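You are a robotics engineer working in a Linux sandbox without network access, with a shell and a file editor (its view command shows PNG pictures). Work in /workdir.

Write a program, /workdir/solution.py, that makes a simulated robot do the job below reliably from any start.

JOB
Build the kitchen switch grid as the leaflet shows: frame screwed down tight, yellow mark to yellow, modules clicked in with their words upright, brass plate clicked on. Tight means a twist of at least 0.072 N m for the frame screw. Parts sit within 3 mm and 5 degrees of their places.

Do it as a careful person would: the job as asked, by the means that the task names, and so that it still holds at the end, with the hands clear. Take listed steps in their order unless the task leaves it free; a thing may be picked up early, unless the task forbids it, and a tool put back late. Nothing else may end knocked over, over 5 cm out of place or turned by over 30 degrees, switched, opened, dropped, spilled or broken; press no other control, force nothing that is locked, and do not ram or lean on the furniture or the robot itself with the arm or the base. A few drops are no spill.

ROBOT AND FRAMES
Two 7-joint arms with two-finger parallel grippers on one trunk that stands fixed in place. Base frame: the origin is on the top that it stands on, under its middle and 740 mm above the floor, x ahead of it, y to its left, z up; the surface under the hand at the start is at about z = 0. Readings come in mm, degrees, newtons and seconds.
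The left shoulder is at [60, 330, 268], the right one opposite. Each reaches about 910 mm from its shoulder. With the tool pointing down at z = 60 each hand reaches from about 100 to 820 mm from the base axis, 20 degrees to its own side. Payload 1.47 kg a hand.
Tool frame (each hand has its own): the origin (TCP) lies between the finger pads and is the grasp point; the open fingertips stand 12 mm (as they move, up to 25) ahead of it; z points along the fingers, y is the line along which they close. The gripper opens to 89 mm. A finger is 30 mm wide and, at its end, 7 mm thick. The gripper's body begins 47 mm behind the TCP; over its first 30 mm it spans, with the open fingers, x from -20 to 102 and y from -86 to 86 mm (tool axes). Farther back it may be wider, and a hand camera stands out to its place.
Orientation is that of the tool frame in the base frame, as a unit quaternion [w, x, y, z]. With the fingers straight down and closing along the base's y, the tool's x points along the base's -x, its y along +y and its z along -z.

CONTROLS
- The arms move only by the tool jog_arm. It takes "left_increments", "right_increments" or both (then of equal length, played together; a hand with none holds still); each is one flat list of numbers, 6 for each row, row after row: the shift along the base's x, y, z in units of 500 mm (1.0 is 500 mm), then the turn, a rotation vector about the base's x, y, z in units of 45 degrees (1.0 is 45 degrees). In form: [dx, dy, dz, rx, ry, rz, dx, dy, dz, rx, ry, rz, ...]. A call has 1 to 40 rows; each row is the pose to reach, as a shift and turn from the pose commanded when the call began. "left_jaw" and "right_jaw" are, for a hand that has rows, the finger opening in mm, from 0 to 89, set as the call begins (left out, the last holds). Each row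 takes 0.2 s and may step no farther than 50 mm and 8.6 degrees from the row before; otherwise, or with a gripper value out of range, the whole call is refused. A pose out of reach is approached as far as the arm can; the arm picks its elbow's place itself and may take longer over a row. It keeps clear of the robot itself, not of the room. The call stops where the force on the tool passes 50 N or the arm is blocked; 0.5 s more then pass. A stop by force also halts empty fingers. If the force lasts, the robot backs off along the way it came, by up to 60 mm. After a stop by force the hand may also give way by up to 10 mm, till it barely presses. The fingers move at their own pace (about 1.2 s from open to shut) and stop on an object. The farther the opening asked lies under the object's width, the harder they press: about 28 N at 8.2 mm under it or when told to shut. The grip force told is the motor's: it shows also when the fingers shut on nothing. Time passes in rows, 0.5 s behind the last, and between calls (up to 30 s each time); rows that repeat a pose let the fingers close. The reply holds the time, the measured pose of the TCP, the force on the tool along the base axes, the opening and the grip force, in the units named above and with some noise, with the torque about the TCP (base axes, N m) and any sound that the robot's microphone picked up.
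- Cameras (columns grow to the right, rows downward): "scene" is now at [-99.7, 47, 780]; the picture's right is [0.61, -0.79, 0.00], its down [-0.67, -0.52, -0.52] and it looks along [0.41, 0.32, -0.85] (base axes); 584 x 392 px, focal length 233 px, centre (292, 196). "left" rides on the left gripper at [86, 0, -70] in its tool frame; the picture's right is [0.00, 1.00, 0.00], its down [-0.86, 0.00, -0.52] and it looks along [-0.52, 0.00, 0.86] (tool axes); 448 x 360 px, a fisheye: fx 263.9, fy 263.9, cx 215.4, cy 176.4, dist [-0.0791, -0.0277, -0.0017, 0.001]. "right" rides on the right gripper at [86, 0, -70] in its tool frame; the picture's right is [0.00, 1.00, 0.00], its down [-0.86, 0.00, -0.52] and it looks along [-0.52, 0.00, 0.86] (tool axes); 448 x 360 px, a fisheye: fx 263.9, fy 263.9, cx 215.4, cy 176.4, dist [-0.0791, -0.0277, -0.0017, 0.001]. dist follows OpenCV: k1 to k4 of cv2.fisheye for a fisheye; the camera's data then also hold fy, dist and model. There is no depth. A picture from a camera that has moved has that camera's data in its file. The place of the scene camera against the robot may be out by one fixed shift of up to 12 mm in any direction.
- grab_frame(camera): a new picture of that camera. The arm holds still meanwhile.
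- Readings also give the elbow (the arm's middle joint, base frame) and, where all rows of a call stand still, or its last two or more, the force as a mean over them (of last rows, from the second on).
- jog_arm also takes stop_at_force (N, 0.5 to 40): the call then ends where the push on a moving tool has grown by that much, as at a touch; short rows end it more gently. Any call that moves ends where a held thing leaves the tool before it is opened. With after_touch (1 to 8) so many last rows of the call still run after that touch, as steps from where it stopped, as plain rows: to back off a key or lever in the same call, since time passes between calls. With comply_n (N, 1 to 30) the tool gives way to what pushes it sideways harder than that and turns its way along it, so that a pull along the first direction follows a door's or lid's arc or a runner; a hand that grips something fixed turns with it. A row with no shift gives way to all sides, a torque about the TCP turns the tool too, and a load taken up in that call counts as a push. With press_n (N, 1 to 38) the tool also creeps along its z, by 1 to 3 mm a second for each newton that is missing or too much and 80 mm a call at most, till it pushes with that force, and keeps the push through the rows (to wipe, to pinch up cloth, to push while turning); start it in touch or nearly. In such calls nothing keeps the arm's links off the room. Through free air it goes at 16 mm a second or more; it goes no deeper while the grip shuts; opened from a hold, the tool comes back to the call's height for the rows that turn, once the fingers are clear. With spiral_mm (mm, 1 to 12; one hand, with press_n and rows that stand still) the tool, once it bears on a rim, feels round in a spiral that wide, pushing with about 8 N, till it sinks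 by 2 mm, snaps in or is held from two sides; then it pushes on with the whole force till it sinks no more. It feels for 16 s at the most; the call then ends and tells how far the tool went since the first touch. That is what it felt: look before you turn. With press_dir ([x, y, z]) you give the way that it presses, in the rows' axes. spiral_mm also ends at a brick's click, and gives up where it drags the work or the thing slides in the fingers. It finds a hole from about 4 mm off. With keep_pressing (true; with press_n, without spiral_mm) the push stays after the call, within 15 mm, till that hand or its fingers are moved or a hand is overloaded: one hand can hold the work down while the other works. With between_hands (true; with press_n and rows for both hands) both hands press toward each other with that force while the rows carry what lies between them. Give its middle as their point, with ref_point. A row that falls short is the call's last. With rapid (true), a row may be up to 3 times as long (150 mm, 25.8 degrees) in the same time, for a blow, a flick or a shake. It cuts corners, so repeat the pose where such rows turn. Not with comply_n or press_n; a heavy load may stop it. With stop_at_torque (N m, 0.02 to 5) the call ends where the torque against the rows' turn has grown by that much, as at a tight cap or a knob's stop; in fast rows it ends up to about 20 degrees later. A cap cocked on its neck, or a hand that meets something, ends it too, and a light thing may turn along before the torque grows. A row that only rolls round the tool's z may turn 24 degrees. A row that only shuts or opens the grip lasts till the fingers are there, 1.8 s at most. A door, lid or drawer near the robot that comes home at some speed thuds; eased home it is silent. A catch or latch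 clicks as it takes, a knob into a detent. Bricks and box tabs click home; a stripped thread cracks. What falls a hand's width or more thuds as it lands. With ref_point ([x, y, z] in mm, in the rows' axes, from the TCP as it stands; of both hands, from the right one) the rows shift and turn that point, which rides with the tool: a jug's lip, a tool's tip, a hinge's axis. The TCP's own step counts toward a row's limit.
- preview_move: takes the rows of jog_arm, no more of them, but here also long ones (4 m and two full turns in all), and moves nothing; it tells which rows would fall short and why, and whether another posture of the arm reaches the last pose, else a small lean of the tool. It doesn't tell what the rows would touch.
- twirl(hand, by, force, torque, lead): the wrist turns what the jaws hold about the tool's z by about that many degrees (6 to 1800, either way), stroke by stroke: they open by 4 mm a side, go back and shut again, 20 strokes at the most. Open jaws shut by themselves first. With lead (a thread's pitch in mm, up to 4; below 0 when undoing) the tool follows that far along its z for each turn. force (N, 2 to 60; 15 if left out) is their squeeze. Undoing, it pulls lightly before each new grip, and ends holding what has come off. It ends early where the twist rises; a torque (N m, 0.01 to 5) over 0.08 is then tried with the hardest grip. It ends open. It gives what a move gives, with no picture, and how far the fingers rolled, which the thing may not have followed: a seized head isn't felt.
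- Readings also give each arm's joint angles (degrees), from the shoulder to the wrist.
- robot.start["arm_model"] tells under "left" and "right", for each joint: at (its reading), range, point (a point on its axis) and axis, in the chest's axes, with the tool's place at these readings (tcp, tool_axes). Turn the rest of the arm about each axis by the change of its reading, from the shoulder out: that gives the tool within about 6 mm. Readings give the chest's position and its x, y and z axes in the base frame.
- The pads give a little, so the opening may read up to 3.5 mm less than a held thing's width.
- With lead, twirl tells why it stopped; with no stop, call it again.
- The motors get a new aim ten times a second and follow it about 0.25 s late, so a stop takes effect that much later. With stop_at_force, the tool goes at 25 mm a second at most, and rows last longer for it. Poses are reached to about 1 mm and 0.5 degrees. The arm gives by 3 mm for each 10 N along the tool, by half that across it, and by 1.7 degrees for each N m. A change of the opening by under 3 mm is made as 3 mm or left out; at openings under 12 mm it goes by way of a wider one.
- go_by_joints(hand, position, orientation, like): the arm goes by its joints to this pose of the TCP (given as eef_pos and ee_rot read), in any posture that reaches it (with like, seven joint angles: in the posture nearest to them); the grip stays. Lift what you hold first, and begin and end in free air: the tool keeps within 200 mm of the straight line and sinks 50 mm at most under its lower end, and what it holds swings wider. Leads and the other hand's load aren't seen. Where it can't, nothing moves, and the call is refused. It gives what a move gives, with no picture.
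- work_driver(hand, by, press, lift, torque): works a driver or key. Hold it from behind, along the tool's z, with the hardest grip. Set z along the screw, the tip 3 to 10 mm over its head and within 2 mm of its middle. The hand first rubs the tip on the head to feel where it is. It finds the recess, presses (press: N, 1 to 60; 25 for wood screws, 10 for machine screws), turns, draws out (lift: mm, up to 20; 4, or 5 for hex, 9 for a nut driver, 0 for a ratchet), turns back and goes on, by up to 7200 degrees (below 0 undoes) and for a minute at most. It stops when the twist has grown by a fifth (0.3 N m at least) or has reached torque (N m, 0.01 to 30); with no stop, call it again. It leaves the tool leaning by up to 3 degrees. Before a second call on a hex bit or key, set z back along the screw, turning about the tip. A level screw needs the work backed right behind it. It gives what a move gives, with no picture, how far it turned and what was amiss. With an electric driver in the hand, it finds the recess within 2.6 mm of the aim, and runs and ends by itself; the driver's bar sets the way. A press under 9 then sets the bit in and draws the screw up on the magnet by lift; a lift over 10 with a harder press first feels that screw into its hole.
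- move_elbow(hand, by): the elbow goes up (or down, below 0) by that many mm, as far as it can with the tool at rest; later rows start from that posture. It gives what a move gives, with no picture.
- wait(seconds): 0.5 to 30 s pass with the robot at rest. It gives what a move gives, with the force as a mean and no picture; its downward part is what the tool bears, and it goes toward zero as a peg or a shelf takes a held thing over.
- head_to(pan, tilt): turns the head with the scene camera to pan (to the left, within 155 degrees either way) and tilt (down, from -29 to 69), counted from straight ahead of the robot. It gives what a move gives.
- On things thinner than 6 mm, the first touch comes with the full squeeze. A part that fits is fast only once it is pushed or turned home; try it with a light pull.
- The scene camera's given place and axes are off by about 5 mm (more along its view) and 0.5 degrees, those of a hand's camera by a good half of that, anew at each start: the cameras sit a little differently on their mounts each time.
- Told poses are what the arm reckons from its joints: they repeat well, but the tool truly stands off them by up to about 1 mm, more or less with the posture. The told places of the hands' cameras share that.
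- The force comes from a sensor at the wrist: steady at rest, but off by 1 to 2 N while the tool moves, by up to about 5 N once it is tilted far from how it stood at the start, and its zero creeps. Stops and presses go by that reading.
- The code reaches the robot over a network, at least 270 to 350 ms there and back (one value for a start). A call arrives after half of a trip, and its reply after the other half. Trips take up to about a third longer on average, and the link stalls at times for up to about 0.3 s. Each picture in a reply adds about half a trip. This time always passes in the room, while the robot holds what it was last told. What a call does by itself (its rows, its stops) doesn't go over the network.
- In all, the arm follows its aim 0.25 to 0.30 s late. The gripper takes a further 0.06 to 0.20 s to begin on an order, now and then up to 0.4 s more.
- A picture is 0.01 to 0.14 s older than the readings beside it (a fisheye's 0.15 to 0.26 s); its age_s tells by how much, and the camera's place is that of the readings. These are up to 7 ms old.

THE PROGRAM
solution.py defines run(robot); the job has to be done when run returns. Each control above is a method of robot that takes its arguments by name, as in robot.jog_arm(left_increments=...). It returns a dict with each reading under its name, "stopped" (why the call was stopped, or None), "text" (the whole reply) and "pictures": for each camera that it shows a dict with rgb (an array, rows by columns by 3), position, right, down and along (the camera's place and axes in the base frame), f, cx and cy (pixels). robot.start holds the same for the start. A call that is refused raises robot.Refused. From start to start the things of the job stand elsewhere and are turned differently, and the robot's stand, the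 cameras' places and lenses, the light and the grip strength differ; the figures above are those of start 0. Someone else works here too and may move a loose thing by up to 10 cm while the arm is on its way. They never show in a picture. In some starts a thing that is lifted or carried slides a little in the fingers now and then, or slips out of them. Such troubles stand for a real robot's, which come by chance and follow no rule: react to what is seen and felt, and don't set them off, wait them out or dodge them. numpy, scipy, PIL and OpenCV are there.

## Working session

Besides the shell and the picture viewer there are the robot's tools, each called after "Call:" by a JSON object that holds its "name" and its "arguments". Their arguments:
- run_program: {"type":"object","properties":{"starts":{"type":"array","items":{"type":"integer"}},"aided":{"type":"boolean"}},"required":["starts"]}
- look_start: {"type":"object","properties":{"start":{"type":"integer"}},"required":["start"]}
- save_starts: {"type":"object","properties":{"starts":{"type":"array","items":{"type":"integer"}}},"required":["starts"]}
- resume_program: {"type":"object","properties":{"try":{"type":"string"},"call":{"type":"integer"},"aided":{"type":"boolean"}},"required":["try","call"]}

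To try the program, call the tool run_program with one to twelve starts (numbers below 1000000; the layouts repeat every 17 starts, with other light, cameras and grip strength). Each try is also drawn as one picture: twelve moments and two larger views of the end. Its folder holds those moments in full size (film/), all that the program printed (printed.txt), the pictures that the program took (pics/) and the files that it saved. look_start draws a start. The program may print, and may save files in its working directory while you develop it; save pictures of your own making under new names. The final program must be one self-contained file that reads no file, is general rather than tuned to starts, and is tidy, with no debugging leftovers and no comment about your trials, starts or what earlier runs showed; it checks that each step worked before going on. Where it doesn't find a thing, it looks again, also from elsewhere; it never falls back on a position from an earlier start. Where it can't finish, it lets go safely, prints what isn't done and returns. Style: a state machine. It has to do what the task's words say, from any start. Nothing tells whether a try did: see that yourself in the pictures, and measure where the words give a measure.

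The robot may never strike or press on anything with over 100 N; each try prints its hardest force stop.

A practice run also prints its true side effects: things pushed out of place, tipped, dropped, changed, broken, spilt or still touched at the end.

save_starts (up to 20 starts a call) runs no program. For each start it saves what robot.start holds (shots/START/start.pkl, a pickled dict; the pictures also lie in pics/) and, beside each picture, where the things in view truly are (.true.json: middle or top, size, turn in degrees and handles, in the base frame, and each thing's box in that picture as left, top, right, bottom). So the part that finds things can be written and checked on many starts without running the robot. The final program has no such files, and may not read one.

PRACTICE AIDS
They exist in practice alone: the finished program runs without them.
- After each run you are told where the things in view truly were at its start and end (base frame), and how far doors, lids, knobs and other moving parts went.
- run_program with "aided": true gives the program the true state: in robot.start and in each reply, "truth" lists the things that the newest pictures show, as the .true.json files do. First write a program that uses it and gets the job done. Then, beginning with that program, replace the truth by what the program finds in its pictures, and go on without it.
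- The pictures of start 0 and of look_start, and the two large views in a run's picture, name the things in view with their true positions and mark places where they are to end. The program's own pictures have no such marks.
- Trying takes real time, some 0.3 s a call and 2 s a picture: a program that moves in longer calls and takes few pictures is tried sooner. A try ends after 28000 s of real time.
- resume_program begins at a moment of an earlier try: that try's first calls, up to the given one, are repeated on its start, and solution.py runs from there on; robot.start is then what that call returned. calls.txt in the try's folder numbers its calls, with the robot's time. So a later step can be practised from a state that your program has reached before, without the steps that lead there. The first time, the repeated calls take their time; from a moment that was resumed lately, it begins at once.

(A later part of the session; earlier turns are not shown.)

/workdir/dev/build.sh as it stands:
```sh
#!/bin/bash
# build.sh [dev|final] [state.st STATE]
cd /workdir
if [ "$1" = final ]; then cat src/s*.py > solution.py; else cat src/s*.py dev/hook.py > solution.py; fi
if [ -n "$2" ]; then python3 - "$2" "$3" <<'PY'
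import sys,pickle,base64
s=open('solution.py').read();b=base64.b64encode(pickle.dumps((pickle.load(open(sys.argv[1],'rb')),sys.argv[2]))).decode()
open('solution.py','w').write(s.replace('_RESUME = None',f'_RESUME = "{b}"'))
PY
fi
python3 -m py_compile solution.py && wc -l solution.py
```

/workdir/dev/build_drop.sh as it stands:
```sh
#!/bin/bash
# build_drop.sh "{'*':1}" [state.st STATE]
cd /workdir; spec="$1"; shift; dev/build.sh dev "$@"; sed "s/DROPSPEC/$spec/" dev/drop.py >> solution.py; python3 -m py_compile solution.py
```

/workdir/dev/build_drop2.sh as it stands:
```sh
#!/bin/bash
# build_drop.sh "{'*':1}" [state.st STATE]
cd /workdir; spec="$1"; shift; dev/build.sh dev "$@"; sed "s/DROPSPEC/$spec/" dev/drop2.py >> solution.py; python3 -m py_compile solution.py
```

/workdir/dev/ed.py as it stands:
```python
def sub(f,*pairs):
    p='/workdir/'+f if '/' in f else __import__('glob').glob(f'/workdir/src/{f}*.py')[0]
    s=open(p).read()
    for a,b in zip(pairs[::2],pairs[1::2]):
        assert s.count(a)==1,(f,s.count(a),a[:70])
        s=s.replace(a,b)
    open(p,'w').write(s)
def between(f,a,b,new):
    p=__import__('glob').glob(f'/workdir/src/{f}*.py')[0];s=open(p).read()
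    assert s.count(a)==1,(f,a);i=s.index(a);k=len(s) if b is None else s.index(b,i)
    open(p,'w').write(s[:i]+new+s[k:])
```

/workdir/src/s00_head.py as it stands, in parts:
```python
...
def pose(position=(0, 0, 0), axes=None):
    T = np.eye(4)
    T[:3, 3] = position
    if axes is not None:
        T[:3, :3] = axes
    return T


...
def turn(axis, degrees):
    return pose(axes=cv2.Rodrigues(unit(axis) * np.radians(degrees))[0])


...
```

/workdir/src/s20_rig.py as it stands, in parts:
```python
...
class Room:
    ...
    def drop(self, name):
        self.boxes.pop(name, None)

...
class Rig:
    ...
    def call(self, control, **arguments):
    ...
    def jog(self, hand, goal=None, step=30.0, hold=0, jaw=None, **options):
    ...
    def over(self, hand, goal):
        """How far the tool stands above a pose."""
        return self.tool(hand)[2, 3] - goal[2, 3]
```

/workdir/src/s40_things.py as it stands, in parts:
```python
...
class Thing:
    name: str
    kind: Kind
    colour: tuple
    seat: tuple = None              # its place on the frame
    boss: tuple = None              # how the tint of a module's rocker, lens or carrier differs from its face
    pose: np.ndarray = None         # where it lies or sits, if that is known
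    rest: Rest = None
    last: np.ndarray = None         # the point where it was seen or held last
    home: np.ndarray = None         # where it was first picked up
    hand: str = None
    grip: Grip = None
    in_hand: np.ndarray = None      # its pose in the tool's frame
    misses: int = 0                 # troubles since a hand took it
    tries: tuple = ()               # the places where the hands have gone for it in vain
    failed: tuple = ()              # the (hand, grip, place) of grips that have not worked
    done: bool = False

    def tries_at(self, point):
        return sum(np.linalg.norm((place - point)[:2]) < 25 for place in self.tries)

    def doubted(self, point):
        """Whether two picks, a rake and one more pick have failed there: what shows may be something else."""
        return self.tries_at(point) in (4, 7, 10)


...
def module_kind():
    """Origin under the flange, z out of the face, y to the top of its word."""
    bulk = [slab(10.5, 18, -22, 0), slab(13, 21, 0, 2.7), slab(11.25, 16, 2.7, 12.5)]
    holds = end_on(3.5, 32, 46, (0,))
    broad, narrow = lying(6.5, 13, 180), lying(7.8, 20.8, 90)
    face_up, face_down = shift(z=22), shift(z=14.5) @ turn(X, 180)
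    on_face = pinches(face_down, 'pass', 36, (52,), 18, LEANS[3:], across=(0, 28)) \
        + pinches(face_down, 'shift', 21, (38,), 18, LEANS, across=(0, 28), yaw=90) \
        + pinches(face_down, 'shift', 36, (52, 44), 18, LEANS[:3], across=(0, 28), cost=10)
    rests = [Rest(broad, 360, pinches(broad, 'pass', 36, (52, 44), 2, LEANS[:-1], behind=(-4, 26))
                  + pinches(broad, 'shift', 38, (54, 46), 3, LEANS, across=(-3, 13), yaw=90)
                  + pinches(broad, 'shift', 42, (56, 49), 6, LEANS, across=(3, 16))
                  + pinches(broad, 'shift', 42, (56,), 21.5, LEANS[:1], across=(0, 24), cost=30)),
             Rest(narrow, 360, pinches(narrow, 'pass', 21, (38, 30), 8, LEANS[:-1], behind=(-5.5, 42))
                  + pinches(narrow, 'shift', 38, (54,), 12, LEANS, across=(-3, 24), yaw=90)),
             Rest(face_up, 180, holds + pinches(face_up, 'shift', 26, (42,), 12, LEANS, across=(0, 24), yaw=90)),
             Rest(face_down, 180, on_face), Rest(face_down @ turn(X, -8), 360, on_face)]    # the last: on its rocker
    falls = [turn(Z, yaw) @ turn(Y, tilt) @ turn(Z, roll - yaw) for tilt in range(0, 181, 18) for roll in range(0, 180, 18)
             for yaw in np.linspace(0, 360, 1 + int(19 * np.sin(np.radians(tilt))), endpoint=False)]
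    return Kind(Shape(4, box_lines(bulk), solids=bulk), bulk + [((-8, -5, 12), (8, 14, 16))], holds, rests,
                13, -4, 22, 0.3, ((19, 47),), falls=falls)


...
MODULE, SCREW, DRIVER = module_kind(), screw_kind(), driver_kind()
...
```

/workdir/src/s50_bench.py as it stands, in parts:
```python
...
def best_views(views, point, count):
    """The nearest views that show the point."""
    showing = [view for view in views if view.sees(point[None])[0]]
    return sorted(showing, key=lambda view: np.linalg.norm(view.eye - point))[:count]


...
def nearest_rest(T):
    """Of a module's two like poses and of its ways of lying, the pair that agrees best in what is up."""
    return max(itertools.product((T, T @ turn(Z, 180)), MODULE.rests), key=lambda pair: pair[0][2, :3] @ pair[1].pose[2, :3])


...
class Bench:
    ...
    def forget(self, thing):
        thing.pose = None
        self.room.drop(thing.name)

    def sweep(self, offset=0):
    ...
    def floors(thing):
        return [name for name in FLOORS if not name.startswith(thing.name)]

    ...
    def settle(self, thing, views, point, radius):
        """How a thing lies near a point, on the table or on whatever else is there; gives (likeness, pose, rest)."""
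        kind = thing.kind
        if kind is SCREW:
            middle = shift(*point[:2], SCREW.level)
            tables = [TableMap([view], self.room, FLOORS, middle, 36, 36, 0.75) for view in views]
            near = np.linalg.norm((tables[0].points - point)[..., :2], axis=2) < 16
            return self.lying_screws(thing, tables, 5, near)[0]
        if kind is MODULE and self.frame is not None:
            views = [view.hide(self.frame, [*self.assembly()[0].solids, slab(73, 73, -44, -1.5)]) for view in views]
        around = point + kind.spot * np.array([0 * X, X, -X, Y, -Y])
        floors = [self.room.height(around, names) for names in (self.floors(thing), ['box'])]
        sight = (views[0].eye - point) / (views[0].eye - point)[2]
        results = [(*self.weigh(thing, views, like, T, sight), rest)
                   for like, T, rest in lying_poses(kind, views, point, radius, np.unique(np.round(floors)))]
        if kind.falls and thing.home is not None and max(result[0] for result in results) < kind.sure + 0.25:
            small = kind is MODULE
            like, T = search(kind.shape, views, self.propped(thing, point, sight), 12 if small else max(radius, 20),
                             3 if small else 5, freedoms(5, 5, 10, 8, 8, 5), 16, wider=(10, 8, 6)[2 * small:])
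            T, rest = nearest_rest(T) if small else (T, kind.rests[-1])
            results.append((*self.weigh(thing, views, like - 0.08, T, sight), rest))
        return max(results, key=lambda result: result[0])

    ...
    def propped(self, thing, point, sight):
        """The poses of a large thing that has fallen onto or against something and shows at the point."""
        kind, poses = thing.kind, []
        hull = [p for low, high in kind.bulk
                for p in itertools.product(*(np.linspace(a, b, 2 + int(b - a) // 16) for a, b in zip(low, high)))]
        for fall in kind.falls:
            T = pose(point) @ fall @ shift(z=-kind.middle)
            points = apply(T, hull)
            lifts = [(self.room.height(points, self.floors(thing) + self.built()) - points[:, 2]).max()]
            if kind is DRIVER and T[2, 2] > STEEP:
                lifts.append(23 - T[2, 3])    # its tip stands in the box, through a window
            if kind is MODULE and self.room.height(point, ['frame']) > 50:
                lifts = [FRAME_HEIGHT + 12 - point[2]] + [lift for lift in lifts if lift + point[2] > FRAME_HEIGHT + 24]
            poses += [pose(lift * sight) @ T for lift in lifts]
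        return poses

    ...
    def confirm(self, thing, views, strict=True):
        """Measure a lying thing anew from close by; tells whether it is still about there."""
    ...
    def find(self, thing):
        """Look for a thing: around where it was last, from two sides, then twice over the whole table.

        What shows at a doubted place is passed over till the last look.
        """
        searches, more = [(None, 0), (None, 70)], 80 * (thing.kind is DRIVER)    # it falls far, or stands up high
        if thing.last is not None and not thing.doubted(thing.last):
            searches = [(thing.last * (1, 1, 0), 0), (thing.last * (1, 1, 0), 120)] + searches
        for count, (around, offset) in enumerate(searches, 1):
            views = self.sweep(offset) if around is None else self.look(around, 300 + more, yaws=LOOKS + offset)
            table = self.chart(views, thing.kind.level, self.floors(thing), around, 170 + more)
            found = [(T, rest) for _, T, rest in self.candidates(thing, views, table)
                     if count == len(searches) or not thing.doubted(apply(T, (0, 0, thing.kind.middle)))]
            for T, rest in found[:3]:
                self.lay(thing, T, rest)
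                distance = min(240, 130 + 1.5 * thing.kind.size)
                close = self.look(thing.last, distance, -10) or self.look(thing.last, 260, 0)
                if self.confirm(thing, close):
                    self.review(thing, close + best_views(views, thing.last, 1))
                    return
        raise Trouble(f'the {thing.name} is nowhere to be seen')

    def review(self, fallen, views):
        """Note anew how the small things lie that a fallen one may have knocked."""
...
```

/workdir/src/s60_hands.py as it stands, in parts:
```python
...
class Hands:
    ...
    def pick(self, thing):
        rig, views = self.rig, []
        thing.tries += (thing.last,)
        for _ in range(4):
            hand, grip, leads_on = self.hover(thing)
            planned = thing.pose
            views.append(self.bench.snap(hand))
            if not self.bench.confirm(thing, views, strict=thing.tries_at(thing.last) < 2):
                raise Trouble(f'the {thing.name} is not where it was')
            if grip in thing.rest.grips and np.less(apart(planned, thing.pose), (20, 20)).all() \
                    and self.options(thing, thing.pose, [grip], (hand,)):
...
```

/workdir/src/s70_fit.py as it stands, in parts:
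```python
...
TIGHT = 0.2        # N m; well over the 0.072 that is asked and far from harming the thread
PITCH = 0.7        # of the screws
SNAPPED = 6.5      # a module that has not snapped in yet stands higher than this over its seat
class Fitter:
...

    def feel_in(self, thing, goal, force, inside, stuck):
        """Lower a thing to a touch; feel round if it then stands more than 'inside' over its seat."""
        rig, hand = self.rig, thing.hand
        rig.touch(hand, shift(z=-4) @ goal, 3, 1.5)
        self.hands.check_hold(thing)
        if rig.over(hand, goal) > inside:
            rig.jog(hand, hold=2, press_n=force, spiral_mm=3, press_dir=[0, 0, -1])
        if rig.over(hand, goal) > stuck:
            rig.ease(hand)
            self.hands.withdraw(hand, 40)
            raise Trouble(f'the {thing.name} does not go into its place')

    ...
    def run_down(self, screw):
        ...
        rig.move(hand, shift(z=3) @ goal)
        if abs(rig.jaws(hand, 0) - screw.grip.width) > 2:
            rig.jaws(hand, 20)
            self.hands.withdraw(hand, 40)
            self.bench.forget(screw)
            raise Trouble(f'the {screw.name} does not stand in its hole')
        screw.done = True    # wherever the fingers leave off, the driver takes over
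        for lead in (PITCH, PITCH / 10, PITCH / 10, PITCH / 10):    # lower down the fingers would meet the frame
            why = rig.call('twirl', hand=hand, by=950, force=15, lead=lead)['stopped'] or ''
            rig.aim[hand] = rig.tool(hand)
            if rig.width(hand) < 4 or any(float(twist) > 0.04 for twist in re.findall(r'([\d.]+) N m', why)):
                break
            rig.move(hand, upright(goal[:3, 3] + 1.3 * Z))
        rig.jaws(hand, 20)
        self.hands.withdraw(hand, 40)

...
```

```bash
cd /workdir; grep -h "twirl" runs/05[05]*/log.txt | cut -c1-330 | head -40; grep -l "passed i" runs/*/log.txt; grep -h "passed i" runs/*/log.txt | cut -c1-250
```

```text
  121 t348 twirl l {'by': 950, 'force': 15, 'lead': 0.7} [340.1, 6.2, 88.6] F [-0.2, -0.1, 0.2] Tz 0.0 w 14.9  [26.0, 6.0, 23.0, 136.0, -4.0, 39.0, -58.0] fingers rolled: 950.0 strokes: 7
  123 t410 twirl l {'by': 950, 'force': 15, 'lead': 0.07} [340.2, 6.1, 87.3] F [-0.5, 0.0, 0.5] Tz 0.0 w 14.5 it turns too hard, or the strokes slip, at about 0.10 N m [21.0, 6.0, 28.0, 136.0, -5.0, 39.0, -76.0] fingers rolled: 703.0 strokes: 7
  164 t557 twirl l {'by': 950, 'force': 15, 'lead': 0.7} [339.9, -106.2, 87.5] F [-0.4, 0.0, 0.4] Tz 0.0 w 14.5  [30.0, 23.0, 29.0, 115.0, -14.0, 46.0, -44.0] fingers rolled: 950.0 strokes: 7
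  166 t616 twirl l {'by': 950, 'force': 15, 'lead': 0.07} [340.1, -105.8, 87.4] F [-0.5, -0.2, 0.4] Tz 0.0 w 14.9 it turns too hard, or the strokes slip, at about 0.10 N m [26.0, 23.0, 33.0, 116.0, -17.0, 46.0, -54.0] fingers rolled: 717.0 strokes: 7
  121 t340 twirl r {'by': 950, 'force': 15, 'lead': 0.7} [339.9, 6.2, 88.3] F [0.1, 0.4, 0.0] Tz 0.03 w 14.4  [32.0, 7.0, 18.0, 134.0, -2.0, 39.0, 42.0] fingers rolled: 950.0 strokes: 7
  123 t401 twirl r {'by': 950, 'force': 15, 'lead': 0.07} [339.7, 6.1, 87.8] F [0.1, 0.3, -0.1] Tz 0.03 w 14.7 it turns too hard, or the strokes slip, at about 0.12 N m [33.0, 7.0, 17.0, 135.0, -4.0, 38.0, 89.0] fingers rolled: 738.0 strokes: 7
  167 t558 twirl l {'by': 950, 'force': 15, 'lead': 0.7} [340.0, -105.9, 88.4] F [0.1, -0.1, 0.0] Tz 0.01 w 14.7  [30.0, 22.0, 28.0, 115.0, -14.0, 46.0, -44.0] fingers rolled: 950.0 strokes: 7
  169 t618 twirl l {'by': 950, 'force': 15, 'lead': 0.07} [339.2, -106.3, 87.3] F [0.2, -0.5, 0.5] Tz 0.01 w 15.7 it turns too hard, or the strokes slip, at about 0.12 N m [22.0, 24.0, 38.0, 116.0, -21.0, 46.0, -82.0] fingers rolled: 743.0 strokes: 7
  121 t350 twirl r {'by': 950, 'force': 15, 'lead': 0.7} [340.1, 105.3, 87.0] F [-0.2, -0.2, 0.0] Tz 0.0 w 14.4  [62.0, 20.0, -6.0, 116.0, 3.0, 44.0, 46.0] fingers rolled: 950.0 strokes: 7
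  123 t411 twirl r {'by': 950, 'force': 15, 'lead': 0.07} [339.6, 105.3, 85.7] F [-0.1, -0.3, 0.4] Tz 0.0 w 14.7 it turns too hard, or the strokes slip, at about 0.11 N m [63.0, 20.0, -6.0, 116.0, 3.0, 44.0, 58.0] fingers rolled: 717.0 strokes: 7
  211 t673 twirl l {'by': 950, 'force': 15, 'lead': 0.7} [340.0, -6.1, 87.8] F [0.2, -0.3, 0.1] Tz 0.0 w 14.7  [26.0, 7.0, 25.0, 135.0, -7.0, 39.0, -54.0] fingers rolled: 950.0 strokes: 7
  213 t735 twirl l {'by': 950, 'force': 15, 'lead': 0.07} [340.5, -6.0, 87.5] F [-0.3, 0.2, 0.3] Tz 0.0 w 14.7 it turns too hard, or the strokes slip, at about 0.11 N m [16.0, 8.0, 35.0, 135.0, -7.0, 38.0, -127.0] fingers rolled: 780.0 strokes: 7
  120 t354 twirl l {'by': 950, 'force': 15, 'lead': 0.7} [606.1, -39.3, 87.8] F [0.6, 0.4, 0.1] Tz 0.0 w 14.3  [25.0, 47.0, 14.0, 72.0, -11.0, 63.0, -40.0] fingers rolled: 950.0 strokes: 7
  122 t414 twirl l {'by': 950, 'force': 15, 'lead': 0.07} [605.8, -40.7, 88.0] F [1.0, 0.1, 0.0] Tz 0.0 w 14.7 it turns too hard, or the strokes slip, at about 0.12 N m [20.0, 49.0, 22.0, 71.0, -18.0, 64.0, -77.0] fingers rolled: 732.0 strokes: 7
  160 t558 twirl r {'by': 950, 'force': 15, 'lead': 0.7} [493.9, -40.5, 88.6] F [0.1, 0.2, -0.2] Tz -0.01 w 14.3  [49.0, 21.0, -16.0, 115.0, 8.0, 45.0, 48.0] fingers rolled: 950.0 strokes: 7
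  162 t618 twirl r {'by': 950, 'force': 15, 'lead': 0.07} [493.7, -39.6, 87.5] F [0.3, 0.3, -0.2] Tz -0.01 w 14.7 it turns too hard, or the strokes slip, at about 0.13 N m [53.0, 22.0, -21.0, 115.0, 10.0, 45.0, 84.0] fingers rolled: 742.0 strokes: 7
  129 t369 twirl r {'by': 950, 'force': 15, 'lead': 0.7} [339.9, -94.3, 87.5] F [0.2, 0.5, 0.9] Tz 0.01 w 14.5  [21.0, -6.0, 19.0, 149.0, 5.0, 36.0, 56.0] fingers rolled: 950.0 strokes: 7
  131 t429 twirl r {'by': 950, 'force': 15, 'lead': 0.07} [340.4, -94.5, 87.3] F [-0.1, 0.5, 1.7] Tz -0.01 w 14.9 it turns too hard, or the strokes slip, at about 0.12 N m [18.0, -6.0, 22.0, 149.0, 4.0, 36.0, 54.0] fingers rolled: 703.0 strokes: 7
  172 t580 twirl l {'by': 950, 'force': 15, 'lead': 0.7} [339.8, -207.0, 88.5] F [-0.1, -0.3, 0.0] Tz -0.01 w 14.5  [44.0, 37.0, 23.0, 91.0, -17.0, 55.0, -38.0] fingers rolled: 950.0 strokes: 7
  174 t652 twirl l {'by': 950, 'force': 15, 'lead': 0.07} [340.1, -206.5, 87.2] F [0.0, -0.1, -0.1] Tz -0.02 w 14.9  [39.0, 38.0, 29.0, 92.0, -21.0, 56.0, -52.0] fingers rolled: 916.0 strokes: 8
  176 t666 twirl l {'by': 950, 'force': 15, 'lead': 0.07} [340.7, -205.3, 90.4] F [0.0, -0.1, -0.1] Tz -0.01 w 14.9 it turns too hard, or the strokes slip, at about 0.12 N m [36.0, 39.0, 34.0, 91.0, -25.0, 57.0, -75.0] fingers rolled: 21.0 strokes: 2
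  155 t432 twirl r {'by': 950, 'force': 15, 'lead': 0.7} [339.7, 6.0, 87.6] F [0.3, -0.1, 0.0] Tz 0.0 w 14.5  [35.0, 6.0, 15.0, 136.0, -3.0, 37.0, 73.0] fingers rolled: 950.0 strokes: 7
  157 t502 twirl r {'by': 950, 'force': 15, 'lead': 0.07} [339.3, 5.9, 87.3] F [0.6, -0.3, 0.3] Tz -0.01 w 14.9  [29.0, 7.0, 21.0, 134.0, -4.0, 39.0, 42.0] fingers rolled: 867.0 strokes: 7
  159 t572 twirl r {'by': 950, 'force': 15, 'lead': 0.07} [340.5, 5.1, 87.3] F [0.5, 0.0, 0.1] Tz -0.01 w 15.5  [34.0, 7.0, 16.0, 134.0, -3.0, 39.0, 110.0] fingers rolled: 950.0 strokes: 7
  161 t576 twirl r {'by': 950, 'force': 15, 'lead': 0.07} [339.5, 5.8, 90.5] F [0.4, -0.4, 0.1] Tz -0.01 w 0.0 the grip shut on nothing [34.0, 6.0, 16.0, 134.0, -3.0, 39.0, 110.0] fingers rolled: 0.0 strokes: 0
  126 t364 twirl r {'by': 950, 'force': 15, 'lead': 0.7} [340.3, 56.0, 89.0] F [0.1, -0.1, 0.2] Tz 0.0 w 14.7  [40.0, 13.0, 14.0, 126.0, -5.0, 40.0, 48.0] fingers rolled: 950.0 strokes: 7
  128 t423 twirl r {'by': 950, 'force': 15, 'lead': 0.07} [340.7, 56.1, 87.6] F [-0.3, 0.3, 0.4] Tz 0.01 w 14.5 it turns too hard, or the strokes slip, at about 0.13 N m [37.0, 14.0, 17.0, 126.0, -6.0, 41.0, 55.0] fingers rolled: 712.0 strokes: 7
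  170 t588 twirl r {'by': 950, 'force': 15, 'lead': 0.7} [340.9, -55.9, 88.0] F [-0.5, -0.2, 0.1] Tz 0.01 w 14.5  [26.0, -1.0, 18.0, 144.0, 1.0, 37.0, 33.0] fingers rolled: 950.0 strokes: 7
  172 t649 twirl r {'by': 950, 'force': 15, 'lead': 0.07} [340.3, -56.0, 87.7] F [-0.2, -0.4, 0.6] Tz 0.0 w 14.5 it turns too hard, or the strokes slip, at about 0.12 N m [22.0, -1.0, 22.0, 144.0, 1.0, 37.0, 104.0] fingers rolled: 750.0 strokes: 7
  103 t307 twirl l {'by': 950, 'force': 15, 'lead': 0.7} [340.6, 5.4, 89.9] F [-0.4, 0.2, -0.1] Tz -0.02 w 14.5  [25.0, 6.0, 24.0, 136.0, -4.0, 40.0, -58.0] fingers rolled: 950.0 strokes: 7
  105 t368 twirl l {'by': 950, 'force': 15, 'lead': 0.07} [339.7, 5.0, 88.1] F [-0.3, -0.1, 0.4] Tz -0.01 w 14.5 it turns too hard, or the strokes slip, at about 0.12 N m [17.0, 7.0, 32.0, 136.0, -6.0, 40.0, -123.0] fingers rolled: 745.0 strokes: 7
  146 t520 twirl r {'by': 950, 'force': 15, 'lead': 0.7} [339.5, -106.2, 87.1] F [-0.2, 0.2, -0.1] Tz 0.01 w 14.5  [22.0, -7.0, 17.0, 150.0, 4.0, 36.0, 26.0] fingers rolled: 950.0 strokes: 7
  148 t590 twirl r {'by': 950, 'force': 15, 'lead': 0.07} [339.6, -106.4, 87.0] F [-0.5, 0.3, 0.4] Tz 0.01 w 14.7 it turns too hard, or the strokes slip, at about 0.14 N m [11.0, -8.0, 28.0, 150.0, 6.0, 36.0, 128.0] fingers rolled: 783.0 strokes: 8
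runs/027_start1/log.txt
runs/031_start19/log.txt
runs/033_start49/log.txt
runs/037_start66/log.txt
runs/047_start110/log.txt
runs/050_start108/log.txt
  290 t1018 jog_a l {'press_n': 38, 'comply_n': 3, 'd': [0.0, 0.0, 0.0, 0.0, 0.0, 0.0]} [370.6, 81.1, 89.2] F [-1.4, 0.8, 1.0] Tz 0.0 w 31.9 stopped in row 7 (left hand): the force on the tool passed its limit at 58 N (the readings are from after the
  360 t1171 jog_a l {'press_n': 38, 'comply_n': 3, 'd': [0.0, 0.0, 0.0, 0.0, 0.0, 0.0]} [370.7, 20.0, 89.3] F [0.8, -1.2, -0.2] Tz 0.02 w 31.9 stopped in row 6 (left hand): the force on the tool passed its limit at 50 N (the readings are from after t
  346 t1015 jog_a l {'press_n': 26, 'comply_n': 3, 'd': [0.0, 0.0, 0.0, 0.0, 0.0, 0.0]} [372.0, -30.4, 95.7] F [-0.4, -0.7, 0.3] Tz -0.02 w 31.8 stopped in row 4 (left hand): the force on the tool passed its limit at 50 N (the readings are from after
  632 t1577 jog_a r {'d': [-1.1, -2.8, -18.2, -0.9, 0.2, 0.0]} [309.4, 285.0, 141.7] F [-1.0, -1.6, 2.4] Tz 0.0 w 32.0 stopped in row 2 (right hand): the force on the tool passed its limit at 67 N (the readings are from after the 
!! TROUBLE Trouble the right hand was stopped: stopped in row 2 (right hand): the force on the tool passed its limit at 67 N (the readings are from after the stop); the commanded pose is now the measured one
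  635 t1581 jog_a r {'d': [0.6, 0.2, -28.7, 0.2, 0.1, 0.0]} [308.3, 283.3, 141.9] F [0.4, -1.9, 1.1] Tz -0.02 w 32.0 stopped in row 2 (right hand): the force on the tool passed its limit at 53 N (the readings are from after the 
!! TROUBLE Trouble the right hand was stopped: stopped in row 2 (right hand): the force on the tool passed its limit at 53 N (the readings are from after the stop); the commanded pose is now the measured one
  640 t1587 jog_a r {'d': [-0.5, -3.4, -18.0, -0.7, 0.2, 0.1]} [308.2, 285.7, 141.4] F [-0.6, -1.5, 1.5] Tz 0.0 w 32.0 stopped in row 2 (right hand): the force on the tool passed its limit at 68 N (the readings are from after the 
!! TROUBLE Trouble the right hand was stopped: stopped in row 2 (right hand): the force on the tool passed its limit at 68 N (the readings are from after the stop); the commanded pose is now the measured one
  659 t1623 jog_a r {'d': [-0.5, -3.0, -18.1, -0.8, 0.3, -0.2]} [308.9, 284.9, 141.6] F [-0.5, -1.6, 1.6] Tz 0.0 w 32.0 stopped in row 2 (right hand): the force on the tool passed its limit at 72 N (the readings are from after the 
!! TROUBLE Trouble the right hand was stopped: stopped in row 2 (right hand): the force on the tool passed its limit at 72 N (the readings are from after the stop); the commanded pose is now the measured one
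  662 t1627 jog_a r {'d': [-0.2, 0.2, -28.3, -0.2, -0.0, -0.1]} [308.3, 283.4, 141.7] F [0.1, -1.5, 0.9] Tz -0.02 w 32.0 stopped in row 2 (right hand): the force on the tool passed its limit at 50 N (the readings are from after the 
!! TROUBLE Trouble the right hand was stopped: stopped in row 2 (right hand): the force on the tool passed its limit at 50 N (the readings are from after the stop); the commanded pose is now the measured one
  667 t1633 jog_a r {'d': [-0.6, -3.5, -17.9, -0.7, 0.1, 0.0]} [309.2, 285.0, 141.4] F [-0.2, -1.7, 2.0] Tz -0.02 w 32.0 stopped in row 2 (right hand): the force on the tool passed its limit at 67 N (the readings are from after the 
!! TROUBLE Trouble the right hand was stopped: stopped in row 2 (right hand): the force on the tool passed its limit at 67 N (the readings are from after the stop); the commanded pose is now the measured one
  685 t1667 jog_a r {'d': [-0.1, -2.1, -18.3, -0.4, 0.1, 0.1]} [308.5, 284.9, 141.5] F [-0.6, -1.6, 2.0] Tz 0.0 w 32.0 stopped in row 2 (right hand): the force on the tool passed its limit at 51 N (the readings are from after the 
!! TROUBLE Trouble the right hand was stopped: stopped in row 2 (right hand): the force on the tool passed its limit at 51 N (the readings are from after the stop); the commanded pose is now the measured one
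  498 t1362 go_by l {} [291.5, 287.1, 145.6] F [-1.2, 1.2, 1.9] Tz 0.04 w 88.8 stopped (left hand): the force on the tool passed its limit at 63 N (the readings are from after the stop); th 
!! TROUBLE Trouble the left arm was stopped on its way: stopped (left hand): the force on the tool passed its limit at 63 N (the readings are from after the stop); the commanded pose is now the measured one
  591 t1598 go_by l {} [315.5, 309.7, 147.6] F [0.3, 0.4, -1.1] Tz -0.02 w 88.8 stopped (left hand): the force on the tool passed its limit at 62 N (the readings are from after the stop); th 
!! TROUBLE Trouble the left arm was stopped on its way: stopped (left hand): the force on the tool passed its limit at 62 N (the readings are from after the stop); the commanded pose is now the measured one
  665 t1766 go_by l {} [312.4, 293.0, 147.2] F [-1.7, 4.8, 2.4] Tz -0.12 w 88.8 stopped (left hand): the force on the tool passed its limit at 64 N (the readings are from after the stop); th 
!! TROUBLE Trouble the left arm was stopped on its way: stopped (left hand): the force on the tool passed its limit at 64 N (the readings are from after the stop); the commanded pose is now the measured one
  103 t266 jog_a r {'press_n': 3, 'spiral_mm': 3, 'press_dir': [0, 0, -1], 'd': [0.0, 0.0, 0.0, 0.0, 0.0, 0.0]} [604.9, -40.7, 87.1] F [0.7, -0.7, 1.0] Tz -0.01 w 8.8 stopped in row 3 (right hand): the force on the tool passed its limit at 50 N (the 
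  258 t838 jog_a r {'d': [23.5, 77.3, 26.5, 0.0, 0.0, 0.0]} [335.3, -74.3, 68.1] F [-0.6, -0.5, 0.0] Tz -0.03 w 32.8 stopped in row 4 (right hand): the force on the tool passed its limit at 59 N (the readings are from after the 
!! TROUBLE Trouble the right hand was stopped: stopped in row 4 (right hand): the force on the tool passed its limit at 59 N (the readings are from after the stop); the commanded pose is now the measured one
```

```bash
cd /workdir/dev; cp -r ../src ../bak/src_e52; cat > e53.py <<'EOF'
from ed import *
sub('s40', """    falls = [turn(Z, yaw) @ turn(Y, tilt) @ turn(Z, roll - yaw) for tilt in range(0, 181, 18) for roll in range(0, 180, 18)
""", """    falls = [turn(Z, yaw) @ turn(Y, tilt) @ turn(Z, roll - yaw)
             for tilt in range(0, 181, 18) for roll in range(0, 180, 18)
""",
"""    rest: Rest = None
""", """    rest: Rest = None
    views: tuple = ()               # pictures of it lying there that the next pick may draw on
""")
sub('s50', """    return max(itertools.product((T, T @ turn(Z, 180)), MODULE.rests), key=lambda pair: pair[0][2, :3] @ pair[1].pose[2, :3])
""", """    pairs = itertools.product((T, T @ turn(Z, 180)), MODULE.rests)
    return max(pairs, key=lambda pair: pair[0][2, :3] @ pair[1].pose[2, :3])
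""",
"""        thing.pose = None
        self.room.drop(thing.name)
""", """        thing.pose, thing.views = None, ()
        self.room.drop(thing.name)
""",
"""                if self.confirm(thing, close):
                    self.review(thing, close + best_views(views, thing.last, 1))
                    return
""", """                both = close + best_views(views, thing.last, 1)
                proof = both if close and thing.kind is MODULE else close    # one picture leaves its slant open
                if self.confirm(thing, proof):
                    thing.views = tuple(proof) if thing.kind is MODULE else ()
                    self.review(thing, both)
                    return
""",
"""        if kind.falls and thing.home is not None and max(result[0] for result in results) < kind.sure + 0.25:
            small = kind is MODULE
""", """        small = kind is MODULE
        enough = 1 if small and floors[0].max() > 50 else kind.sure + 0.25    # in a window it may stand any way
        if kind.falls and thing.home is not None and max(result[0] for result in results) < enough:
""",
'''        """The poses of a large thing that has fallen onto or against something and shows at the point."""''',
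'''        """The poses of a thing that has fallen onto or against something and shows at the point."""''')
sub('s60', """        rig, views = self.rig, []
""", """        rig, views = self.rig, list(thing.views)
""")
sub('s70', """    def feel_in(self, thing, goal, force, inside, stuck):
        \"\"\"Lower a thing to a touch; feel round if it then stands more than 'inside' over its seat.\"\"\"
""", """    def feel_in(self, thing, goal, force, inside, stuck):
        \"\"\"Lower a thing to a touch; feel round if it then stands more than 'inside' over its seat.\"\"\"
""", """            rig.jog(hand, hold=2, press_n=force, spiral_mm=3, press_dir=[0, 0, -1])
""", """            guided = thing.kind is SCREW and rig.over(hand, goal) < stuck    # by its hole in the frame
            rig.jog(hand, hold=2, press_n=force, spiral_mm=2 if guided else 3, press_dir=[0, 0, -1])
""", """            why = rig.call('twirl', hand=hand, by=950, force=15, lead=lead)['stopped'] or ''
""", """            why = rig.call('twirl', hand=hand, by=950, force=15, torque=SNUG, lead=lead)['stopped'] or ''
""", """PITCH = 0.7 """, """SNUG = 0.07        # N m; up to this the fingers turn a screw without squeezing hard
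PITCH = 0.7 """)
EOF
python3 e53.py; cd ..; ls runs/055_start126/*.st | head -30; cat dev/drop2.py; sed -n '/secure_leftscrew/,/pick_right/p' runs/055_start126/log.txt | cut -c1-220 | head -20
```

```text
runs/055_start126/s0000_find_box.st
runs/055_start126/s0001_survey.st
runs/055_start126/s0044_pick_frame.st
runs/055_start126/s0052_fit_frame.st
runs/055_start126/s0064_pick_leftscrew.st
runs/055_start126/s0073_hand_over_leftscrew.st
runs/055_start126/s0086_fit_leftscrew.st
runs/055_start126/s0098_secure_leftscrew.st
runs/055_start126/s0107_pick_rightscrew.st
runs/055_start126/s0118_hand_over_rightscrew.st
runs/055_start126/s0128_fit_rightscrew.st
runs/055_start126/s0141_secure_rightscrew.st
runs/055_start126/s0150_pick_screwdriver.st
runs/055_start126/s0158_hand_over_screwdriver.st
runs/055_start126/s0169_fit_screwdriver.st
runs/055_start126/s0192_hand_over_screwdriver.st
runs/055_start126/s0203_put_back_screwdriver.st
runs/055_start126/s0209_pick_ovenswitch.st
runs/055_start126/s0217_hand_over_ovenswitch.st
runs/055_start126/s0230_fit_ovenswitch.st
runs/055_start126/s0249_pick_hobswitch.st
runs/055_start126/s0257_hand_over_hobswitch.st
runs/055_start126/s0269_fit_hobswitch.st
runs/055_start126/s0288_pick_fridgeswitch.st
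runs/055_start126/s0297_hand_over_fridgeswitch.st
runs/055_start126/s0307_fit_fridgeswitch.st
runs/055_start126/s0325_pick_neon.st
runs/055_start126/s0334_hand_over_neon.st
runs/055_start126/s0345_fit_neon.st
runs/055_start126/s0366_pick_middlefuse.st


# ---- development: deliberate drops over the seat
_feel = Fitter.feel_in
_D = dict(left={}, rng=None, n=0)
_DROPS = DROPSPEC
def _feel2(self, t, goal, *a):
    rig, hand, job = self.rig, t.hand, _S['job']
    if _D['rng'] is None: _D['rng'] = np.random.default_rng(int(_time.time()))
    rng = _D['rng']; left = _D['left'].setdefault(t.name, _DROPS.get(t.name, _DROPS.get('*', 0) * (t.kind is MODULE)))
    if left <= 0: return _feel(self, t, goal, *a)
    _D['left'][t.name] -= 1; size = rng.choice([0.4, 1, 2])
    pivot = rig.tool(hand) @ shift(z=25)
    T = pose(np.r_[rng.normal(0, 2 * size, 2), rng.uniform(0, 12) + 3 * size]) @ pivot @ turn(Y, rng.normal(0, 7 * size)) @ shift(z=-25)
    try: rig.move(hand, T)
    except Refusal: pass
    _say('## DROP', t.name, size, _r(apply(rig.tool(hand) @ t.in_hand, (0, 0, t.kind.middle))))
    job.troubles = job.turns = 0; _D['n'] += 1
    rig.jaws(hand, t.grip.opening + 2); rig.move(hand, shift(z=30) @ rig.tool(hand)); rig.jaws(hand, 0)
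    raise Trouble('DROP')
Fitter.feel_in = _feel2
_nx = Job.next
def _next(self):
    if self.thing and self.thing.done and self.thing.name == 'right fuse': print('drops made', _D['n']); return State.END
    return _nx(self)
Job.next = _next
MOST_TROUBLES = 5
== secure_leftscrew call 98 cpu 38
  99 t241 jog_a l {'d': [-0.2, -0.3, 7.8, 0.2, 0.1, -0.0]} [339.9, 5.9, 94.8] F [-0.3, 0.1, -0.3] Tz -0.01 w 19.6  
  100 t244 jog_a l {'stop_at_force': 2, 'd': [0.0, 0.0, -12.0, 0.0, 0.0, 0.0]} [340.0, 5.5, 87.9] F [-0.4, 0.1, 0.0] Tz 0.0 w 19.6 stopped in row 9 (left hand): the force on the tool changed by as much as was asked; the 
  101 t245 jog_a l {'d': [0.3, -0.2, 3.0, 0.2, 0.1, -0.0]} [340.2, 5.4, 90.8] F [-0.2, 0.0, -0.3] Tz -0.01 w 19.6  
  102 t247 jog_a l {'left_jaw': 0.0, 'd': [0.0, 0.0, 0.0, 0.0, 0.0, 0.0]} [340.4, 5.3, 90.6] F [-0.5, 0.2, -0.2] Tz -0.01 w 8.7  
  103 t307 twirl l {'by': 950, 'force': 15, 'lead': 0.7} [340.6, 5.4, 89.9] F [-0.4, 0.2, -0.1] Tz -0.02 w 14.5  [25.0, 6.0, 24.0, 136.0, -4.0, 40.0, -58.0] fingers rolled: 950.0 strokes: 7
  104 t309 jog_a l {'d': [-0.3, -0.1, -0.7, -0.6, -0.3, -0.0]} [340.9, 5.2, 88.2] F [-0.5, 0.3, -0.3] Tz 0.0 w 14.5  
  105 t368 twirl l {'by': 950, 'force': 15, 'lead': 0.07} [339.7, 5.0, 88.1] F [-0.3, -0.1, 0.4] Tz -0.01 w 14.5 it turns too hard, or the strokes slip, at about 0.12 N m [17.0, 7.0, 32.0, 136.0, -6.0, 40.0, -123.0] fing
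  106 t370 jog_a l {'left_jaw': 20.0, 'd': [0.0, 0.0, 0.0, 0.0, 0.0, 0.0]} [339.7, 5.0, 88.2] F [-0.5, 0.1, 0.3] Tz -0.02 w 19.6  
  107 t372 jog_a l {'d': [0.3, -0.4, 40.1, 0.0, 0.0, 0.0]} [340.5, 4.3, 127.9] F [-0.2, 0.2, -0.3] Tz 0.0 w 19.6  
== pick_rightscrew call 107 cpu 38
```

```bash
cd /workdir; dev/build_drop2.sh "{'*':2}" runs/055_start126/s0086_fit_leftscrew.st FIT
```

```text
2378 solution.py
```

Call:
{"name": "resume_program", "arguments": {"try": "runs/055_start126", "call": 86, "aided": true}}

```text
start 126: the program ran to its end; ended at 1999 s after 579 calls; force stops 0; side effects: none; picture: runs/058_start126/film.png
truly, at the start (base frame, mm): grid frame middle [226.0, 159.0, 28.0], turned -66.0 degrees; frame screw middle [492.0, -103.0, 3.0], turned -78.0 degrees; frame screw middle [162.0, -33.0, 3.0], turned -165.0 degrees; oven switch middle [486.0, -268.0, 13.0], turned -26.0 degrees; hob switch middle [334.0, -221.0, 13.0], turned -50.0 degrees; fridge switch middle [121.0, -123.0, 13.0], turned -2.0 degrees; neon indicator middle [180.0, -452.0, 13.0], turned -150.0 degrees; fuse module middle [234.0, -328.0, 12.0], turned -19.0 degrees; fuse module middle [485.0, -189.0, 12.0], turned -158.0 degrees; brass cover plate middle [481.0, 226.0, 27.0], turned -118.0 degrees; leaflet middle [628.0, -141.0, 133.0], turned -90.0 degrees; batten rest middle [481.0, 226.0, 11.0], turned -118.0 degrees; cross screwdriver middle [429.0, -447.0, 15.0], turned -30.0 degrees; screw block middle [415.0, -265.0, 10.0], turned -90.0 degrees; batten rest middle [226.0, 159.0, 11.0], turned -66.0 degrees
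truly, at the end (base frame, mm): grid frame middle [340.0, -51.0, 56.0], turned -90.0 degrees; oven switch middle [279.0, -251.0, 19.0], turned 1.0 degrees; hob switch middle [317.0, -250.0, 19.0], turned 0.0 degrees; fridge switch middle [121.0, -123.0, 13.0], turned -2.0 degrees; neon indicator middle [180.0, -452.0, 13.0], turned -150.0 degrees; fuse module middle [234.0, -328.0, 12.0], turned -19.0 degrees; fuse module middle [485.0, -189.0, 12.0], turned -158.0 degrees; brass cover plate middle [481.0, 226.0, 27.0], turned -118.0 degrees; cross screwdriver middle [430.0, -446.0, 15.0], turned -30.0 degrees; screw block middle [415.0, -265.0, 10.0], turned -90.0 degrees; batten rest middle [481.0, 226.0, 11.0], turned -118.0 degrees; masking tape middle [690.0, 530.0, 13.0], turned -90.0 degrees
FIT: the right screw does not come tight
FIT: the screwdriver sits askew in the fingers
FIT: DROP
FIT: DROP
FIT: DROP
FIT: DROP
PICK: the hob switch is not where it was
PICK: the fingers close to 0.0 mm on the hob switch
FIT: the hob switch does not click in
FIT: the hob switch does not click in
Not done: hob switch not fitted, fridge switch not fitted, neon not fitted, middle fuse not fitted, right fuse not fitted, brass plate not fitted
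sim 1998.9 calls 578
```

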